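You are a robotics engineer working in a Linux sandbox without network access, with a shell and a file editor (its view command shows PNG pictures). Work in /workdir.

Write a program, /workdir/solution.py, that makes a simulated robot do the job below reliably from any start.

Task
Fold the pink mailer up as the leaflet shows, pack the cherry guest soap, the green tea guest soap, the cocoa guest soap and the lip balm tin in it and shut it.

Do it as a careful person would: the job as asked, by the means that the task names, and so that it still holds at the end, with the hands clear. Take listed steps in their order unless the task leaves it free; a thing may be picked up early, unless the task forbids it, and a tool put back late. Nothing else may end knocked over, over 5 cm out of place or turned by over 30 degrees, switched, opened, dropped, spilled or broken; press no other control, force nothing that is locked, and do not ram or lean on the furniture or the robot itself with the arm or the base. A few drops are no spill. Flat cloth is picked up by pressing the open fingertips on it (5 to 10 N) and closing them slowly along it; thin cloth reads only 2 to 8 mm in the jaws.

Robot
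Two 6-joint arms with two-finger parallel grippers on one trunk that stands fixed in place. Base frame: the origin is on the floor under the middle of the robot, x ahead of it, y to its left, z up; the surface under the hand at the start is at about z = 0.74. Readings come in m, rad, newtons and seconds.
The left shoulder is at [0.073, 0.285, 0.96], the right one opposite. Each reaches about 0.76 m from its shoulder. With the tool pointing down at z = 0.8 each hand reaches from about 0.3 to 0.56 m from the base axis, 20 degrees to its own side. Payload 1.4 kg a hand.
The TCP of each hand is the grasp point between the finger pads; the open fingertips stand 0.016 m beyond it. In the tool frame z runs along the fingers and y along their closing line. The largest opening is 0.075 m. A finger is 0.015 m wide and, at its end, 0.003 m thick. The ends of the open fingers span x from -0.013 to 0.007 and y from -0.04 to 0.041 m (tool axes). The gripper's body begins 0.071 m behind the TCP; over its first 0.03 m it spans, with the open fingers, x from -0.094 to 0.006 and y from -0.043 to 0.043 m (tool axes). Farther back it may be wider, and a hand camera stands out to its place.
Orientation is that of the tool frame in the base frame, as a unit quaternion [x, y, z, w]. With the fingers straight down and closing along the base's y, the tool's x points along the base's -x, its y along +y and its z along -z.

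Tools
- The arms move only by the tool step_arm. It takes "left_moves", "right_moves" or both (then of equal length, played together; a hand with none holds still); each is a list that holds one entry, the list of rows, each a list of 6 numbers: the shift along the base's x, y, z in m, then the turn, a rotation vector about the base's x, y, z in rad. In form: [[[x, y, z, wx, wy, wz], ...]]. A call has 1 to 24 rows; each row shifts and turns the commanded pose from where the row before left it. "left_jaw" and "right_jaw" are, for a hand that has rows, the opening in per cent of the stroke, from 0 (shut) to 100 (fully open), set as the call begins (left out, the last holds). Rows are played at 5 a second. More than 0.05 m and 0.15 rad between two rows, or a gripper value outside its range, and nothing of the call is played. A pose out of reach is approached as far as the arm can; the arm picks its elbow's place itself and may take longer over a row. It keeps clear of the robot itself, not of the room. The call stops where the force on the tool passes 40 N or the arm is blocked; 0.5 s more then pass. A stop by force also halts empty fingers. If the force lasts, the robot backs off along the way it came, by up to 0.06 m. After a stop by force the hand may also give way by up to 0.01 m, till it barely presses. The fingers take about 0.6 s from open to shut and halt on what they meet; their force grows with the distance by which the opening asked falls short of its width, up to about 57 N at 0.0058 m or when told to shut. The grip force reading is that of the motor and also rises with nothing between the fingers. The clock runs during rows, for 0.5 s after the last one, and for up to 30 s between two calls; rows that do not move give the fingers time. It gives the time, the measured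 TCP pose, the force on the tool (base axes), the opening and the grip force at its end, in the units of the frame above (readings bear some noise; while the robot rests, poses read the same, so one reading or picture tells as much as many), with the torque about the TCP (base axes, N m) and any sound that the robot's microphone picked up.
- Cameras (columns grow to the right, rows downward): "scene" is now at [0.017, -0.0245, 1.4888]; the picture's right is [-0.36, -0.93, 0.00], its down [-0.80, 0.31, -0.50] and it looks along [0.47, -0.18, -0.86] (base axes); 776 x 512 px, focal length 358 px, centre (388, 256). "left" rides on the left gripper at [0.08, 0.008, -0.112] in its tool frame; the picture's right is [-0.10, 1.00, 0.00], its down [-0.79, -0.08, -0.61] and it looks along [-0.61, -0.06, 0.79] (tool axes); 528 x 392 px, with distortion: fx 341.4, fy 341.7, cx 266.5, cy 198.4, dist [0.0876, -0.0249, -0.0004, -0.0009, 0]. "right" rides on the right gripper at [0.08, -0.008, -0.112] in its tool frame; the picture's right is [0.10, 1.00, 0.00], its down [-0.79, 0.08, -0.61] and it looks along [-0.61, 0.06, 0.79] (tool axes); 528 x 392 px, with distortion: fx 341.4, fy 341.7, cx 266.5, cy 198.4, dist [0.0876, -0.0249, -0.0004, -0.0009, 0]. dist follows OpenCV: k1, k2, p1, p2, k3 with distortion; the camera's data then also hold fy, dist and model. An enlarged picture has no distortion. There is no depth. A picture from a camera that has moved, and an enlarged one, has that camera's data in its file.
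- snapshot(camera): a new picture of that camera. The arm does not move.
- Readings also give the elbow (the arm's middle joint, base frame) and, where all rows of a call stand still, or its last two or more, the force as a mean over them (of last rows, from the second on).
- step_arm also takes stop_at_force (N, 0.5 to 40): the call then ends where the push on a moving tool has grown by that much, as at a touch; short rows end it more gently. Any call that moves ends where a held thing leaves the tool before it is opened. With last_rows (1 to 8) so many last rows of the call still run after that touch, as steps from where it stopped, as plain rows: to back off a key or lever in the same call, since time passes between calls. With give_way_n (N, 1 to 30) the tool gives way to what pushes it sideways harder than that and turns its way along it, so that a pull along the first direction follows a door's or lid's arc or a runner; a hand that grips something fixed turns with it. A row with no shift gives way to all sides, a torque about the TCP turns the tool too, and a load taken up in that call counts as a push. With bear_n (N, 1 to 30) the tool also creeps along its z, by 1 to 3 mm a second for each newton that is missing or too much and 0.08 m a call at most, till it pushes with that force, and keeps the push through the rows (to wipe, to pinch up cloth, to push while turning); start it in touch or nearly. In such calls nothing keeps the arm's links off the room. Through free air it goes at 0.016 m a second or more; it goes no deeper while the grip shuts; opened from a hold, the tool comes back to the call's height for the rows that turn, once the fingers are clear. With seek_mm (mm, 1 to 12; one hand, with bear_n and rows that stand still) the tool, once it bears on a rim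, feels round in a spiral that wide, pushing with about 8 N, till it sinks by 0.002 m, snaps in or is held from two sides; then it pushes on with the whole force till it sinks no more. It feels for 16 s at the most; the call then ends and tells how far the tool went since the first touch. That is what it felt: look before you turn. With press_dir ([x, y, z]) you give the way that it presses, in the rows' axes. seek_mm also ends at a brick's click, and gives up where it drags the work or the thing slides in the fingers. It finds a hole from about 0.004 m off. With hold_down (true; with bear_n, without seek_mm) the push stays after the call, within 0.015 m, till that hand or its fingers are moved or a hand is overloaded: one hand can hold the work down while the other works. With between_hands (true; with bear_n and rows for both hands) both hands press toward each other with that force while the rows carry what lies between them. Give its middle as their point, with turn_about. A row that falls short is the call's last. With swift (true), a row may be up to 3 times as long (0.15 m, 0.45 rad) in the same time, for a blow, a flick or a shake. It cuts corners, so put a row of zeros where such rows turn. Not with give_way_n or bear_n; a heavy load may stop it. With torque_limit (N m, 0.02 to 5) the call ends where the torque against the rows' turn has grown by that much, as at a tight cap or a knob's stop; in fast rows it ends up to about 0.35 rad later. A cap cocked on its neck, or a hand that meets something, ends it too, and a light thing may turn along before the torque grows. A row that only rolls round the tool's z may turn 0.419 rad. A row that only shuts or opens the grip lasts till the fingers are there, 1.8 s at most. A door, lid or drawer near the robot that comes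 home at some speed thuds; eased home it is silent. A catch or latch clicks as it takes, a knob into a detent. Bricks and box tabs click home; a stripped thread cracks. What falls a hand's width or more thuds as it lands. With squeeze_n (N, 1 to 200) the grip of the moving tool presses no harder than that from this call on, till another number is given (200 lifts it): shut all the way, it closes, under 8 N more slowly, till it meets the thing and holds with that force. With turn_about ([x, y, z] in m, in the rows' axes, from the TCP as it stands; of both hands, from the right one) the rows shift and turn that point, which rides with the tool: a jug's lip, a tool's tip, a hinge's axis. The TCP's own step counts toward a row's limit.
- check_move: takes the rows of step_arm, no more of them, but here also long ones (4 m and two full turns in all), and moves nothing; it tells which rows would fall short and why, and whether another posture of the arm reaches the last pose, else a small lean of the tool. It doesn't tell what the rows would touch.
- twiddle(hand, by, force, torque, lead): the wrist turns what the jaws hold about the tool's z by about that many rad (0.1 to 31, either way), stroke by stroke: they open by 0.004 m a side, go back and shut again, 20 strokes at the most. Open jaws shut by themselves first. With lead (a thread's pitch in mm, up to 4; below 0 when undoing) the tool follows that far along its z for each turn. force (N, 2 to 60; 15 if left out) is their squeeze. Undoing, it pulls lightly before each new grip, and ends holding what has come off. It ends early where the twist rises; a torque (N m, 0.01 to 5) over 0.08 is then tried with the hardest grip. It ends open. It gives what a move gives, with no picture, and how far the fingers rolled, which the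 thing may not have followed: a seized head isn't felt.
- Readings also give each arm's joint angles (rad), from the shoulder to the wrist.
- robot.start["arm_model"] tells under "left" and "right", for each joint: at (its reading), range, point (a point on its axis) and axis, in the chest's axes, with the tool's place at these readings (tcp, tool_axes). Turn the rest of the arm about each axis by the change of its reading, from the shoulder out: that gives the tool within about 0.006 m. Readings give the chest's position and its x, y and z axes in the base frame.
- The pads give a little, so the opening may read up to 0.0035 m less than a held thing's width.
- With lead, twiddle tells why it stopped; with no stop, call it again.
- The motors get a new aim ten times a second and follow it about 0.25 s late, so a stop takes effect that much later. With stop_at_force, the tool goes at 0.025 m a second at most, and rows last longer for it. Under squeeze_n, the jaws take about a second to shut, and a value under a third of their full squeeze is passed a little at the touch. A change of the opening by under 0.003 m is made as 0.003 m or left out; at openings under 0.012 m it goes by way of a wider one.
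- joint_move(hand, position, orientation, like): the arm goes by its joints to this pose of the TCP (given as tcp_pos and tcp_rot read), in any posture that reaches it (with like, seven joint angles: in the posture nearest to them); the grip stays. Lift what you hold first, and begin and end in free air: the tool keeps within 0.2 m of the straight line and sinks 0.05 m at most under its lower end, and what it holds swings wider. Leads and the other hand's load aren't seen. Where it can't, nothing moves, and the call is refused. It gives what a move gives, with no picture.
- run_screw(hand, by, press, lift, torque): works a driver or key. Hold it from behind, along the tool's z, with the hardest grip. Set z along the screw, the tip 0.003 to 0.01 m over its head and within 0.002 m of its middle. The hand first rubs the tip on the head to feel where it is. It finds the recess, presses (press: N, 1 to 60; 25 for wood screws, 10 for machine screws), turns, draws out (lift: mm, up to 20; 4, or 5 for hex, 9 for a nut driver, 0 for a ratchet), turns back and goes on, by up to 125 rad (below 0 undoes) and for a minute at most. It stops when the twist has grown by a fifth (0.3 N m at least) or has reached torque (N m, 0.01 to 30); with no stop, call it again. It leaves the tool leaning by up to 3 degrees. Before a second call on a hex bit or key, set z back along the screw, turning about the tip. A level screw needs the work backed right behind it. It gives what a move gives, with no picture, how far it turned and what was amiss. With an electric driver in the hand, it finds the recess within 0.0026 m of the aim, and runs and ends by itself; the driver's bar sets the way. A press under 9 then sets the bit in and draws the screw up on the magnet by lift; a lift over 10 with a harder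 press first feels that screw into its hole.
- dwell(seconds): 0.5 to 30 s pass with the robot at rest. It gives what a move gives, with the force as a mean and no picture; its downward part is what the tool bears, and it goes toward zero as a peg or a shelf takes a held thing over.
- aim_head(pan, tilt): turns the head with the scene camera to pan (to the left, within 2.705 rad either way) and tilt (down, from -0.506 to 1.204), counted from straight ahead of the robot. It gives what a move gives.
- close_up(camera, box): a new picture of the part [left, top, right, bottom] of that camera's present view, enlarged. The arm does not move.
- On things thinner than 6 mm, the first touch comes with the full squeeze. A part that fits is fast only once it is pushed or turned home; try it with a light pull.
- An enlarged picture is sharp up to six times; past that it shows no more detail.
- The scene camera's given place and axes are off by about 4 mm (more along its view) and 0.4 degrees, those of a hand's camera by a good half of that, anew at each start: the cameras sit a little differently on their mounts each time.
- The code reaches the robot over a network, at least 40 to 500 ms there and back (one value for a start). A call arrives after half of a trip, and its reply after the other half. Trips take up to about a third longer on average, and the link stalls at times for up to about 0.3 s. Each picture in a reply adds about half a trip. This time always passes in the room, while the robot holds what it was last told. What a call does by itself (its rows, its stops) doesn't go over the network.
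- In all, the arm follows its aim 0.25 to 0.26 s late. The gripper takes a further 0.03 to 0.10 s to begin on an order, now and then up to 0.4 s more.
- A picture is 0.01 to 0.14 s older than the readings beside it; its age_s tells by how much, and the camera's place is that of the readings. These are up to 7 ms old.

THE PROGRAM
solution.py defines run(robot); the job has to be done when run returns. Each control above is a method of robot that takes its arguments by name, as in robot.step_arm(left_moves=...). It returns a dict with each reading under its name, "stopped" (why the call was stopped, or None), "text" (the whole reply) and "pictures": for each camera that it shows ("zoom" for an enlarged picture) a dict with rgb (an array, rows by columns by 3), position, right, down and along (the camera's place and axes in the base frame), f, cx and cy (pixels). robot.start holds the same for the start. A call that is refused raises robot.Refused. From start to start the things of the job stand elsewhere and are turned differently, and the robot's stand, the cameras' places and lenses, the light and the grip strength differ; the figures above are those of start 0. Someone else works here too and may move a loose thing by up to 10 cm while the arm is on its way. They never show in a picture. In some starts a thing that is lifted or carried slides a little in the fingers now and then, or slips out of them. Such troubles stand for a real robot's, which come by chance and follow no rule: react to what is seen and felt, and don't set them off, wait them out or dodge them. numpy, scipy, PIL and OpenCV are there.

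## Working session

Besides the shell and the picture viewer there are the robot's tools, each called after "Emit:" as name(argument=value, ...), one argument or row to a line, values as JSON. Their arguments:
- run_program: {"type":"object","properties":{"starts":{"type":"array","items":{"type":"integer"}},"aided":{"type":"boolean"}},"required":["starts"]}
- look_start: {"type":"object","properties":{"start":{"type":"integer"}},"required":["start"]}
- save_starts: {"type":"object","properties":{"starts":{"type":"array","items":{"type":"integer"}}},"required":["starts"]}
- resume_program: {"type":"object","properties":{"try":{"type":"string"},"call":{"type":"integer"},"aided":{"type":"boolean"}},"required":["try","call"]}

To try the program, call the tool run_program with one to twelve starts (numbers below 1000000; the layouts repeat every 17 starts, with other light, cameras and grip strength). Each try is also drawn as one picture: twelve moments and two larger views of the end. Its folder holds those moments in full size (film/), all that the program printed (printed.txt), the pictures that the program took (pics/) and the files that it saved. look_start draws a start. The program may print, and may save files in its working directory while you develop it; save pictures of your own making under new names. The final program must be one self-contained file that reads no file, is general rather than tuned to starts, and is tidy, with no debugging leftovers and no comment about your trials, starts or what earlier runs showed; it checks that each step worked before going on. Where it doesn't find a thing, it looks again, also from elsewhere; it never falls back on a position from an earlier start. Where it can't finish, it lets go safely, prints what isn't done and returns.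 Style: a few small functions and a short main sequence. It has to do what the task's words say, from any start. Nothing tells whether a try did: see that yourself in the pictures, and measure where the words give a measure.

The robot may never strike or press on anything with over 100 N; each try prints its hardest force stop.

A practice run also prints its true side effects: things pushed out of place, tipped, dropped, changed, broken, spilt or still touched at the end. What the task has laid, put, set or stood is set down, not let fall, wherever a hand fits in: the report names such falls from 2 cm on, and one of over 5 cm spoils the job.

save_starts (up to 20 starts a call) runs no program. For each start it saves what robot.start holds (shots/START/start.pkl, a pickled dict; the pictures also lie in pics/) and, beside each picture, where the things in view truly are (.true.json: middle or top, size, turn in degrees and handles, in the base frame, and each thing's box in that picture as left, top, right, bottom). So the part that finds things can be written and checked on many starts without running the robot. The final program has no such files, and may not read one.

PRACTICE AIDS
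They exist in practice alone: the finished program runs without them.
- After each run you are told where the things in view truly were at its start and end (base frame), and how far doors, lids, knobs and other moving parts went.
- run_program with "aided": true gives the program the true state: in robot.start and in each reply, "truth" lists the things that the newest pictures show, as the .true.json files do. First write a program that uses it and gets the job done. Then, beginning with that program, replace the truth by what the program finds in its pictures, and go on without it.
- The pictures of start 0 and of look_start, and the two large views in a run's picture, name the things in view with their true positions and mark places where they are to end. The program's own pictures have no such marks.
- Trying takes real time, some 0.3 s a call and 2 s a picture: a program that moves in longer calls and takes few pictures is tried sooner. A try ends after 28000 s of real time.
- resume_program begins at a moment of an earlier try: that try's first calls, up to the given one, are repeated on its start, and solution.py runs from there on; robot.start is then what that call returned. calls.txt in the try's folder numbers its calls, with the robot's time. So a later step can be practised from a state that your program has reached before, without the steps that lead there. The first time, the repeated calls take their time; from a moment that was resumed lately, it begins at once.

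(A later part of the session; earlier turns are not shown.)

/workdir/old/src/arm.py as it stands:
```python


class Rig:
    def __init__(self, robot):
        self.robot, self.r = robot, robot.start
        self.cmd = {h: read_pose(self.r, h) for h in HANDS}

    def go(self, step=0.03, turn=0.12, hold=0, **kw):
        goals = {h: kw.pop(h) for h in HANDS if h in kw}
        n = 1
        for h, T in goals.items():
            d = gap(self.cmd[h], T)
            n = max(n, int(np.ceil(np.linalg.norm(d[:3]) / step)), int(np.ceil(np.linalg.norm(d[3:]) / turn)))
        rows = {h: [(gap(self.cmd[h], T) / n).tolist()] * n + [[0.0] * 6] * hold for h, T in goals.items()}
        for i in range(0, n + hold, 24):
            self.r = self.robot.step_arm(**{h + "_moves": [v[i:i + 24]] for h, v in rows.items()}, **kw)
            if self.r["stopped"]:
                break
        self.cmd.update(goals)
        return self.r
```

```bash
cd /workdir; ls; wc -l dev.py src/*.py
```

```text
G.pkl
cal_1.pkl
cal_14.pkl
calfit.py
caltest.py
dev.py
exp.py
fitcol.py
fitcol2.py
geo.py
last.sh
mont.py
offcal.py
old
pics
runs
shots
solution.py
src
start0
stiff.py
stiff2.py
stiff3.py
tab.py
topview.py
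  293 dev.py
   55 src/a_math.py
  121 src/b_arm.py
   54 src/c_card.py
  113 src/e_rig.py
  636 total
```

```bash
cd /workdir; cat src/a_math.py src/b_arm.py src/c_card.py src/e_rig.py
```

```text
import numpy as np
import cv2
from scipy.spatial.transform import Rotation

X, Y, Z = np.eye(3)
SIDE = {"left": 1, "right": -1}
OTHER = {"left": "right", "right": "left"}
TABLE = 740.0


def spin(v):
    return cv2.Rodrigues(np.asarray(v, float))[0]


def rot(axis, degrees):
    return spin(np.asarray(axis, float) / np.linalg.norm(axis) * np.radians(degrees))


def turns(axis, angle):
    """Rotation matrices about a coordinate axis, for an array of angles in rad."""
    R = np.zeros(np.shape(angle) + (3, 3))
    i, j = (axis + 1) % 3, (axis + 2) % 3
    R[..., axis, axis] = 1
    R[..., i, i] = R[..., j, j] = np.cos(angle)
    R[..., j, i] = np.sin(angle)
    R[..., i, j] = -R[..., j, i]
    return R


def pose(p, R=np.eye(3)):
    T = np.zeros(np.broadcast_shapes(np.shape(p)[:-1], np.shape(R)[:-2]) + (4, 4))
    T[..., :3, :3], T[..., :3, 3], T[..., 3, 3] = R, p, 1
    return T


def inv(T):
    return pose(-T[:3, :3].T @ T[:3, 3], T[:3, :3].T)


def apply(T, p):
    return np.asarray(p, float) @ T[:3, :3].T + T[:3, 3]


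def about(point, R):
    """The turn R about a point."""
    return pose(point - R @ np.asarray(point, float), R)


def gap(A, B):
    """The shift and the rotation vector that lead from one pose to another."""
    return np.r_[B[:3, 3] - A[:3, 3], Rotation.from_matrix(B[:3, :3] @ A[:3, :3].T).as_rotvec()]


def norm(v):
    return np.linalg.norm(v, axis=-1)


# The arms. The working point of a hand is the middle between its fingertips.
DOWN = np.diag([-1.0, 1.0, -1.0])
UPPER, FORE, CRANK, WRIST = 263.93, 245.0, 60.06, 74.73
TIP, TCP = np.array([44.0, 0.0, 181.56]), pose([0, 0, -16.0])
LOW = np.array([-2.583, -1.536, 0.5, -1.536, -1.536, -2.059])
HIGH = np.array([3.019, 2.059, 3.054, 1.536, 1.536, 2.059])
STIFFNESS = np.array([80, 80, 80, 10, 10, 10]) * 1000.0
FRICTION = np.radians([0.3, 0.8, 0.5, 0.5, 0.4, 0.3])
SHELF = np.array([[-1000, -520, 840], [190, 520, 895]])

# Spheres that cover an arm: link (6 hand, 3 wrist, 2 forearm), x, y, z, radius, and whether it rides on a finger.
# Those with a y have a twin on the other side.
BALLS = [(6, 0, 1, -5, 5, 1), (6, -1, 2, -15, 7, 1), (6, -4, 2, -26, 9, 1), (6, -17, 2, -26, 6, 1), (6, -3, 3, -42, 9, 1),
         (6, -16, 3, -42, 9, 1), (6, -30, 3, -40, 7, 1), (6, -4, 6, -60, 11, 1), (6, -24, 6, -60, 11, 1),
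         (6, -46, 6, -58, 10, 1), (6, -6, 10, -80, 13, 1), (6, -35, 10, -78, 13, 1), (6, -62, 10, -76, 13, 1),
         (6, -85, 12, -79, 13, 1), (6, -10, 30, -100, 15, 0), (6, -44, 30, -100, 15, 0), (6, -82, 30, -101, 15, 0),
         (6, -10, 0, -100, 15, 0), (6, -84, 0, -111, 20, 0), (6, -44, 0, -134, 31, 0), (6, -45, 0, -177, 33, 0),
         (6, 84, 0, -137, 20, 0), (6, 45, 0, -140, 10, 0), (6, 10, 0, -140, 10, 0),
         (3, -73, 0, 78, 30, 0), (3, -71, 0, 51, 30, 0), (3, -5, 0, 4, 49, 0),
         (2, -60, 0, 195, 38, 0), (2, -60, 0, 135, 37, 0), (2, -60, 0, 75, 40, 0)]
BALLS = np.array(BALLS + [(k, x, -y, z, r, -f) for k, x, y, z, r, f in BALLS if y], float)
RADII = BALLS[:, 4]
AT_TIP = (BALLS[:, 0] == 6) & (BALLS[:, 3] > -30)


def shoulder(hand):
    return np.array([60.0, 300.0 * SIDE[hand], 960.0])


def chain(hand, q):
    """The frames of the six joints and of the fingertips, for an array of joint angles."""
    s = SIDE[hand]
    steps = ((shoulder(hand), 2, -s), (20 * X, 1, 1), (UPPER * Z, 1, 1), ([-CRANK, 0, FORE], 1, 1),
             (WRIST * Z, 0, -s), (0 * Z, 2, -s))
    frames = [np.eye(4)]
    for k, (link, axis, sign) in enumerate(steps):
        frames.append(frames[-1] @ pose(link, turns(axis, sign * q[..., k])))
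    return frames[1:] + [frames[-1] @ pose(TIP)]


def joints(hand, T):
    """The joint angles for an array of fingertip poses; out of reach, the elbow's angle falls under its range."""
    s, R = SIDE[hand], T[..., :3, :3]
    w = T[..., :3, 3] - R @ TIP - shoulder(hand)
    yaw = np.arctan2(w[..., 1], w[..., 0])
    R = turns(2, -yaw) @ R
    pitch = np.arctan2(R[..., 0, 2], R[..., 2, 2]) % (2 * np.pi)
    R = turns(1, -pitch) @ R
    r, z = norm(w[..., :2]) - 20 - WRIST * np.sin(pitch), w[..., 2] - WRIST * np.cos(pitch)
    fore = np.hypot(FORE, CRANK)
    c = (r * r + z * z - UPPER ** 2 - fore ** 2) / (2 * UPPER * fore)
    bend = np.arccos(np.clip(c, -1, 1))
    q2 = np.arctan2(r, z) - np.arctan2(fore * np.sin(bend), UPPER + fore * np.cos(bend))
    q3 = bend + np.arctan2(CRANK, FORE) - np.maximum(c - 1, 0) * 10
    return np.stack([-s * yaw, q2, q3, pitch - q2 - q3, -s * np.arctan2(-R[..., 1, 2], R[..., 2, 2]),
                     -s * np.arctan2(-R[..., 0, 1], R[..., 0, 0])], -1)


def jacobian(hand, q, point=(0, 0, 0)):
    """How a point of the hand shifts (three columns) and the hand turns (three more) with each joint."""
    frames, s = chain(hand, q), SIDE[hand]
    axes = np.array([F[:3, :3] @ a for F, a in zip(frames, (-s * Z, Y, Y, Y, -s * X, -s * Z))])
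    return np.c_[np.cross(axes, apply(frames[6], point) - np.array(frames)[:6, :3, 3]), axes]


def spheres(hand, q, opening):
    frames, local = chain(hand, q), BALLS[:, 1:4] + np.outer(BALLS[:, 5], Y) * opening / 2
    centres = np.zeros(q.shape[:-1] + (len(BALLS), 3), np.float32)
    for k in (2, 3, 6):
        on = BALLS[:, 0] == k
        centres[..., on, :] = local[on] @ np.swapaxes(frames[k][..., :3, :3], -1, -2) + frames[k][..., None, :3, 3]
    return centres


def shelf_gap(centres):
    return (norm(np.maximum(0, np.maximum(SHELF[0] - centres, centres - SHELF[1]))) - RADII).min(-1)


def arm_gap(a, b):
    d = (a * a).sum(-1)[..., :, None] + (b * b).sum(-1)[..., None, :] - 2 * a @ np.swapaxes(b, -1, -2)
    return (np.sqrt(np.maximum(d, 0)) - RADII[:, None] - RADII).min((-1, -2))


class Arm:
    """One arm: its joints as read and as commanded, and the errors between what is read and what is true."""

    def __init__(self, hand, reply):
        self.hand, self.errors = hand, np.zeros(17)
        self.read(reply)
        self.aim = self.q

    def read(self, reply):
        R = Rotation.from_quat(reply[self.hand + "_tcp_rot"]).as_matrix()
        self.tcp = pose(np.array(reply[self.hand + "_tcp_pos"]) * 1000, R)
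        self.q = joints(self.hand, self.tcp @ inv(TCP))
        self.opening = max(reply[self.hand + "_width"] * 1000, 0)

    def stand(self, errors=None):
        e = self.errors if errors is None else errors
        return pose(e[12:15]) @ about(shoulder(self.hand), spin([e[15], e[16], 0]))

    def tip(self, q=None, errors=None):
        e = self.errors if errors is None else errors
        return self.stand(e) @ chain(self.hand, (self.q if q is None else q) + e[:6])[6]

    def solve(self, T):
        return joints(self.hand, inv(self.stand()) @ T) - self.errors[:6]

    def balls(self, q, opening):
        return apply(self.stand(), spheres(self.hand, q + self.errors[:6], opening))

    def leaning(self, q, force, point=(0, 0, 0), torque=(0, 0, 0)):
        """The command that makes the soft joints rest at q while the hand pushes with this force."""
        return q + jacobian(self.hand, q, point) @ np.r_[force, torque] / STIFFNESS

    def push(self):
        """The force with which the fingertips push, from how far the joints trail their command."""
        J = jacobian(self.hand, self.q)[:, :3]
        return np.linalg.lstsq(J / (STIFFNESS * FRICTION)[:, None], (self.aim - self.q) / FRICTION, rcond=None)[0]


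# The mailer as a flat drawing: x toward the lid, y to the left, from the middle of its floor.
# A panel is given by its parent, a point on its crease, the axis about which it folds up, and its outline.
CARD = 3.0
EAR = [(67.3, 100), (67.3, 156.8), (70.5, 160), (109.8, 160), (122.7, 137), (125.5, 100)]
PANELS = {
    "base": (None, None, None, [(-64, -103.2), (-64, 103.2), (64, 103.2), (64, -103.2)]),
    "front": ("base", (-64, 0), Y, [(-64, -101.3), (-127, -101.3), (-127, -10.3), (-121.5, -9), (-118, -5.5), (-116.5, 0),
                                    (-118, 5.5), (-121.5, 9), (-127, 10.3), (-127, 101.3), (-64, 101.3)]),
    "back": ("base", (64, 0), -Y, [(64, -101.3), (64, 101.3), (127.3, 101.3), (127.3, -101.3)]),
    "lid": ("back", (127.3, 0), -Y, [(127.3, -93.7), (127.3, 93.7), (252, 93.7), (252, -93.7)]),
    "tuck": ("lid", (251, 0), -Y, [(251, -88.3), (251, 88.3), (288, 88.3), (296, 86.7), (303, 82), (307.8, 75), (309.5, 67),
                                   (309.5, -67), (307.8, -75), (303, -82), (296, -86.7), (288, -88.3)]),
}
for _h, _s in SIDE.items():
    for _name, _parent, _v, _shape in (
            ("front ear", "front", 99.8, [(-u, v) for u, v in EAR]),
            ("back ear", "back", 99.8, EAR),
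            ("outer", "base", 103.2, [(-64.2, 103.2), (-65.3, 110), (-65.3, 167.6), (65.3, 167.6), (65.3, 110), (64.2, 103.2)]),
            ("top", _h + " outer", 166.4, [(-61.3, 166.4), (-61.2, 173.1), (61.2, 173.1), (61.3, 166.4)]),
            ("inner", _h + " top", 173.1, [(-61.2, 173.1), (-58.2, 234.5), (58.2, 234.5), (61.2, 173.1)]),
            ("wing", "lid", 91.4, [(129.8, 91.4), (131, 102), (135.5, 111), (143, 120), (153, 129), (166, 138), (182, 147),
                                   (226.2, 147), (246, 91.4)])):
        PANELS[f"{_h} {_name}"] = (_parent, (0, _s * _v), _s * X, [(u, _s * v) for u, v in _shape])
SLOTS = [[(a * 20.5, b * 95), (a * 20.5, b * 99.5), (a * 47, b * 99.5), (a * 47, b * 95)] for a in (1, -1) for b in (1, -1)]


def frames(M, angles):
    """Where each panel's part of the flat drawing lies, with the floor at M and the creases at these angles."""
    out = {}
    for name, (parent, at, axis, _) in PANELS.items():
        out[name] = out[parent] @ about([*at, CARD / 2], rot(axis, angles.get(name, 0.0))) if parent else M
    return out


def prism(outline, low, high):
    """The bounding planes (rows of normal and offset) of a convex prism: always eight sides, then its two faces."""
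    hull = cv2.approxPolyDP(cv2.convexHull(np.float32(outline), clockwise=False), 2.0, True)[:, 0].astype(float)
    d = np.roll(hull, -1, 0) - hull
    n = np.c_[d[:, 1], -d[:, 0]] / norm(d)[:, None]
    sides = np.c_[n, np.zeros(len(n)), -(n @ np.array(outline).T).max(1)]
    return np.r_[sides[np.arange(8) % len(sides)], [[0, 0, -1, low], [0, 0, 1, -high]]]


PRISMS = {name: prism(panel[3], 0, CARD) for name, panel in PANELS.items()}


def solid_gap(centres, radii, planes):
    """The least distance between the spheres and the prisms."""
    planes = np.float32(planes).transpose(1, 0, 2)
    d = planes[..., :3] @ np.float32(centres).reshape(-1, 3).T + planes[..., 3:]
    d = np.hypot(np.maximum(d[:8].max(0), 0), np.maximum(d[8:].max(0), 0)).min(0)
    return (d.reshape(centres.shape[:-1]) - radii).min(-1)


class Trouble(Exception):
    pass


def tool(yaw, lean=0, toward=0):
    """Fingers down, turned by yaw, then leaned to point toward that azimuth (degrees)."""
    return rot(rot(Z, toward) @ -Y, lean) @ rot(Z, yaw) @ DOWN


ANY_WAY = np.array([tool(yaw, lean, toward) for lean in range(0, 91, 10) for toward in range(0, 360 if lean else 1, 20)
                    for yaw in range(0, 360, 15)])
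MARGINS = np.array([6, 10, 8, 6, 12])


class Rig:
    """The robot with what is known of its surroundings, and the ways to move among them."""

    def __init__(self, robot):
        self.robot, self.reply = robot, robot.start
        self.arms = {hand: Arm(hand, robot.start) for hand in SIDE}
        self.M, self.angles, self.clutter = None, {}, {}
        self.random = np.random.default_rng(0)

    def solids(self, angles={}, skip=()):
        parts = frames(angles.get("floor", self.M), {**self.angles, **angles}) if self.M is not None else {}
        return [PRISMS[name] @ inv(T) for name, T in parts.items() if name not in skip] + \
               [planes for name, planes in self.clutter.items() if name not in skip]

    def room(self, hand, q, opening, angles={}, skip=(), other=True, touching=True):
        """For joint angles: the slack to the joints' ends (degrees) and the gaps to shelf, table, things and other arm."""
        arm, mate = self.arms[hand], self.arms[OTHER[hand]]
        read, true = spheres(hand, q, opening), arm.balls(q, opening)
        use = ~AT_TIP if touching else RADII > 0
        gaps = [np.degrees(np.minimum(q - LOW, HIGH - q).min(-1)), np.minimum(shelf_gap(read), shelf_gap(true) + 5),
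                (true[..., 2] - RADII)[..., use].min(-1) - TABLE, np.full(q.shape[:-1], 99.0), np.full(q.shape[:-1], 99.0)]
        if solids := self.solids(angles, skip):
            gaps[3] = solid_gap(true[..., use, :], RADII[use], solids)
        if other:
            gaps[4] = np.minimum(arm_gap(read, spheres(mate.hand, mate.aim, mate.opening)),
                                 arm_gap(true, mate.balls(mate.q, mate.opening)) + 5)
        return np.stack(gaps, -1)

    def play(self, paths, step=30.0, turn=0.12, rest=0, **options):
        """Leads each given hand through its list of joint angles; returns whether all went as told."""
        rows = {}
        for hand, path in paths.items():
            arm, poses = self.arms[hand], []
            for a, b in zip([arm.aim] + list(path), path):
                fine = chain(hand, np.linspace(a, b, 9))[6] @ TCP
                d = np.array([gap(A, B) for A, B in zip(fine, fine[1:])])
                count = int(8 * max(norm(d[:, :3]).max() / step, norm(d[:, 3:]).max() / turn)) + 1
                poses += list(chain(hand, np.linspace(a, b, count + 1)[1:])[6] @ TCP)
            poses = [chain(hand, arm.aim)[6] @ TCP] + poses
            rows[hand] = [(gap(A, B) * [0.001, 0.001, 0.001, 1, 1, 1]).tolist() for A, B in zip(poses, poses[1:])]
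            arm.aim = path[-1]
        count = max(map(len, rows.values())) + rest
        for i in range(0, count, 24):
            moves = {hand + "_moves": [(r + [[0.0] * 6] * count)[i:min(i + 24, count)]] for hand, r in rows.items()}
            self.reply = self.robot.step_arm(**moves, **options)
            for arm in self.arms.values():
                arm.read(self.reply)
            if self.reply["stopped"] or any("out of reach" in key for key in self.reply):
                for arm in self.arms.values():
                    arm.aim = arm.q
                return False
        return True

    def go(self, hand, *path, jaw=None, **options):
        if jaw is not None:
            options[hand + "_jaw"] = float(np.clip(jaw / 0.75, 0, 100))
        return self.play({hand: path or [self.arms[hand].aim]}, **options)

    def route(self, hand, goal, opening, skip=()):
        """A clear way through joint space, by growing a tree from either end and then cutting corners."""
        start = self.arms[hand].aim
        ends = self.room(hand, np.array([start, goal]), opening, skip=skip, touching=False)
        weights = np.array([4, 4, 3, 2, 2, 1])

        def clear(a, b):
            q = np.linspace(a, b, int(norm((b - a) * weights) / 0.1) + 2)
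            need = MARGINS * [1, 1.5, 3, 3, 2]
            for end, at in zip(ends, (start, goal)):
                need = np.minimum(need, end - 1 + 12 * norm((q - at) * weights)[:, None])
            return (self.room(hand, q, opening, skip=skip, touching=False) >= need).all()

        trees, way = [[[start]], [[goal]]], [start, goal] if clear(start, goal) else None
        for k in range(600):
            if way:
                break
            mine, theirs = trees[k % 2], trees[1 - k % 2]
            to = np.clip(start + self.random.random() * (goal - start) + self.random.normal(0, 0.2 + k / 600, 6), LOW, HIGH)
            branch = min(mine, key=lambda b: norm((b[-1] - to) * weights))
            to = branch[-1] + (to - branch[-1]) * min(1, self.random.uniform(0.3, 1.5) / norm((to - branch[-1]) * weights))
            if clear(branch[-1], to):
                mine.append(branch + [to])
                near = min(theirs, key=lambda b: norm((b[-1] - to) * weights))
                if clear(to, near[-1]):
                    way = (mine[-1] + near[::-1])[::1 - 2 * (k % 2)]
        if not way:
            return None
        short = [0]
        while short[-1] < len(way) - 1:
            i = short[-1]
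            short.append(next(j for j in range(len(way) - 1, i, -1) if j == i + 1 or clear(way[i], way[j])))
        return [way[i] for i in short[1:]]

    def travel(self, hand, goal, jaw=None, skip=()):
        opening = self.arms[hand].opening
        way = self.route(hand, goal, opening if jaw is None else max(jaw, opening), skip)
        if way is None or not self.go(hand, *way, jaw=jaw):
            raise Trouble(f"the {hand} hand finds no clear way")
```

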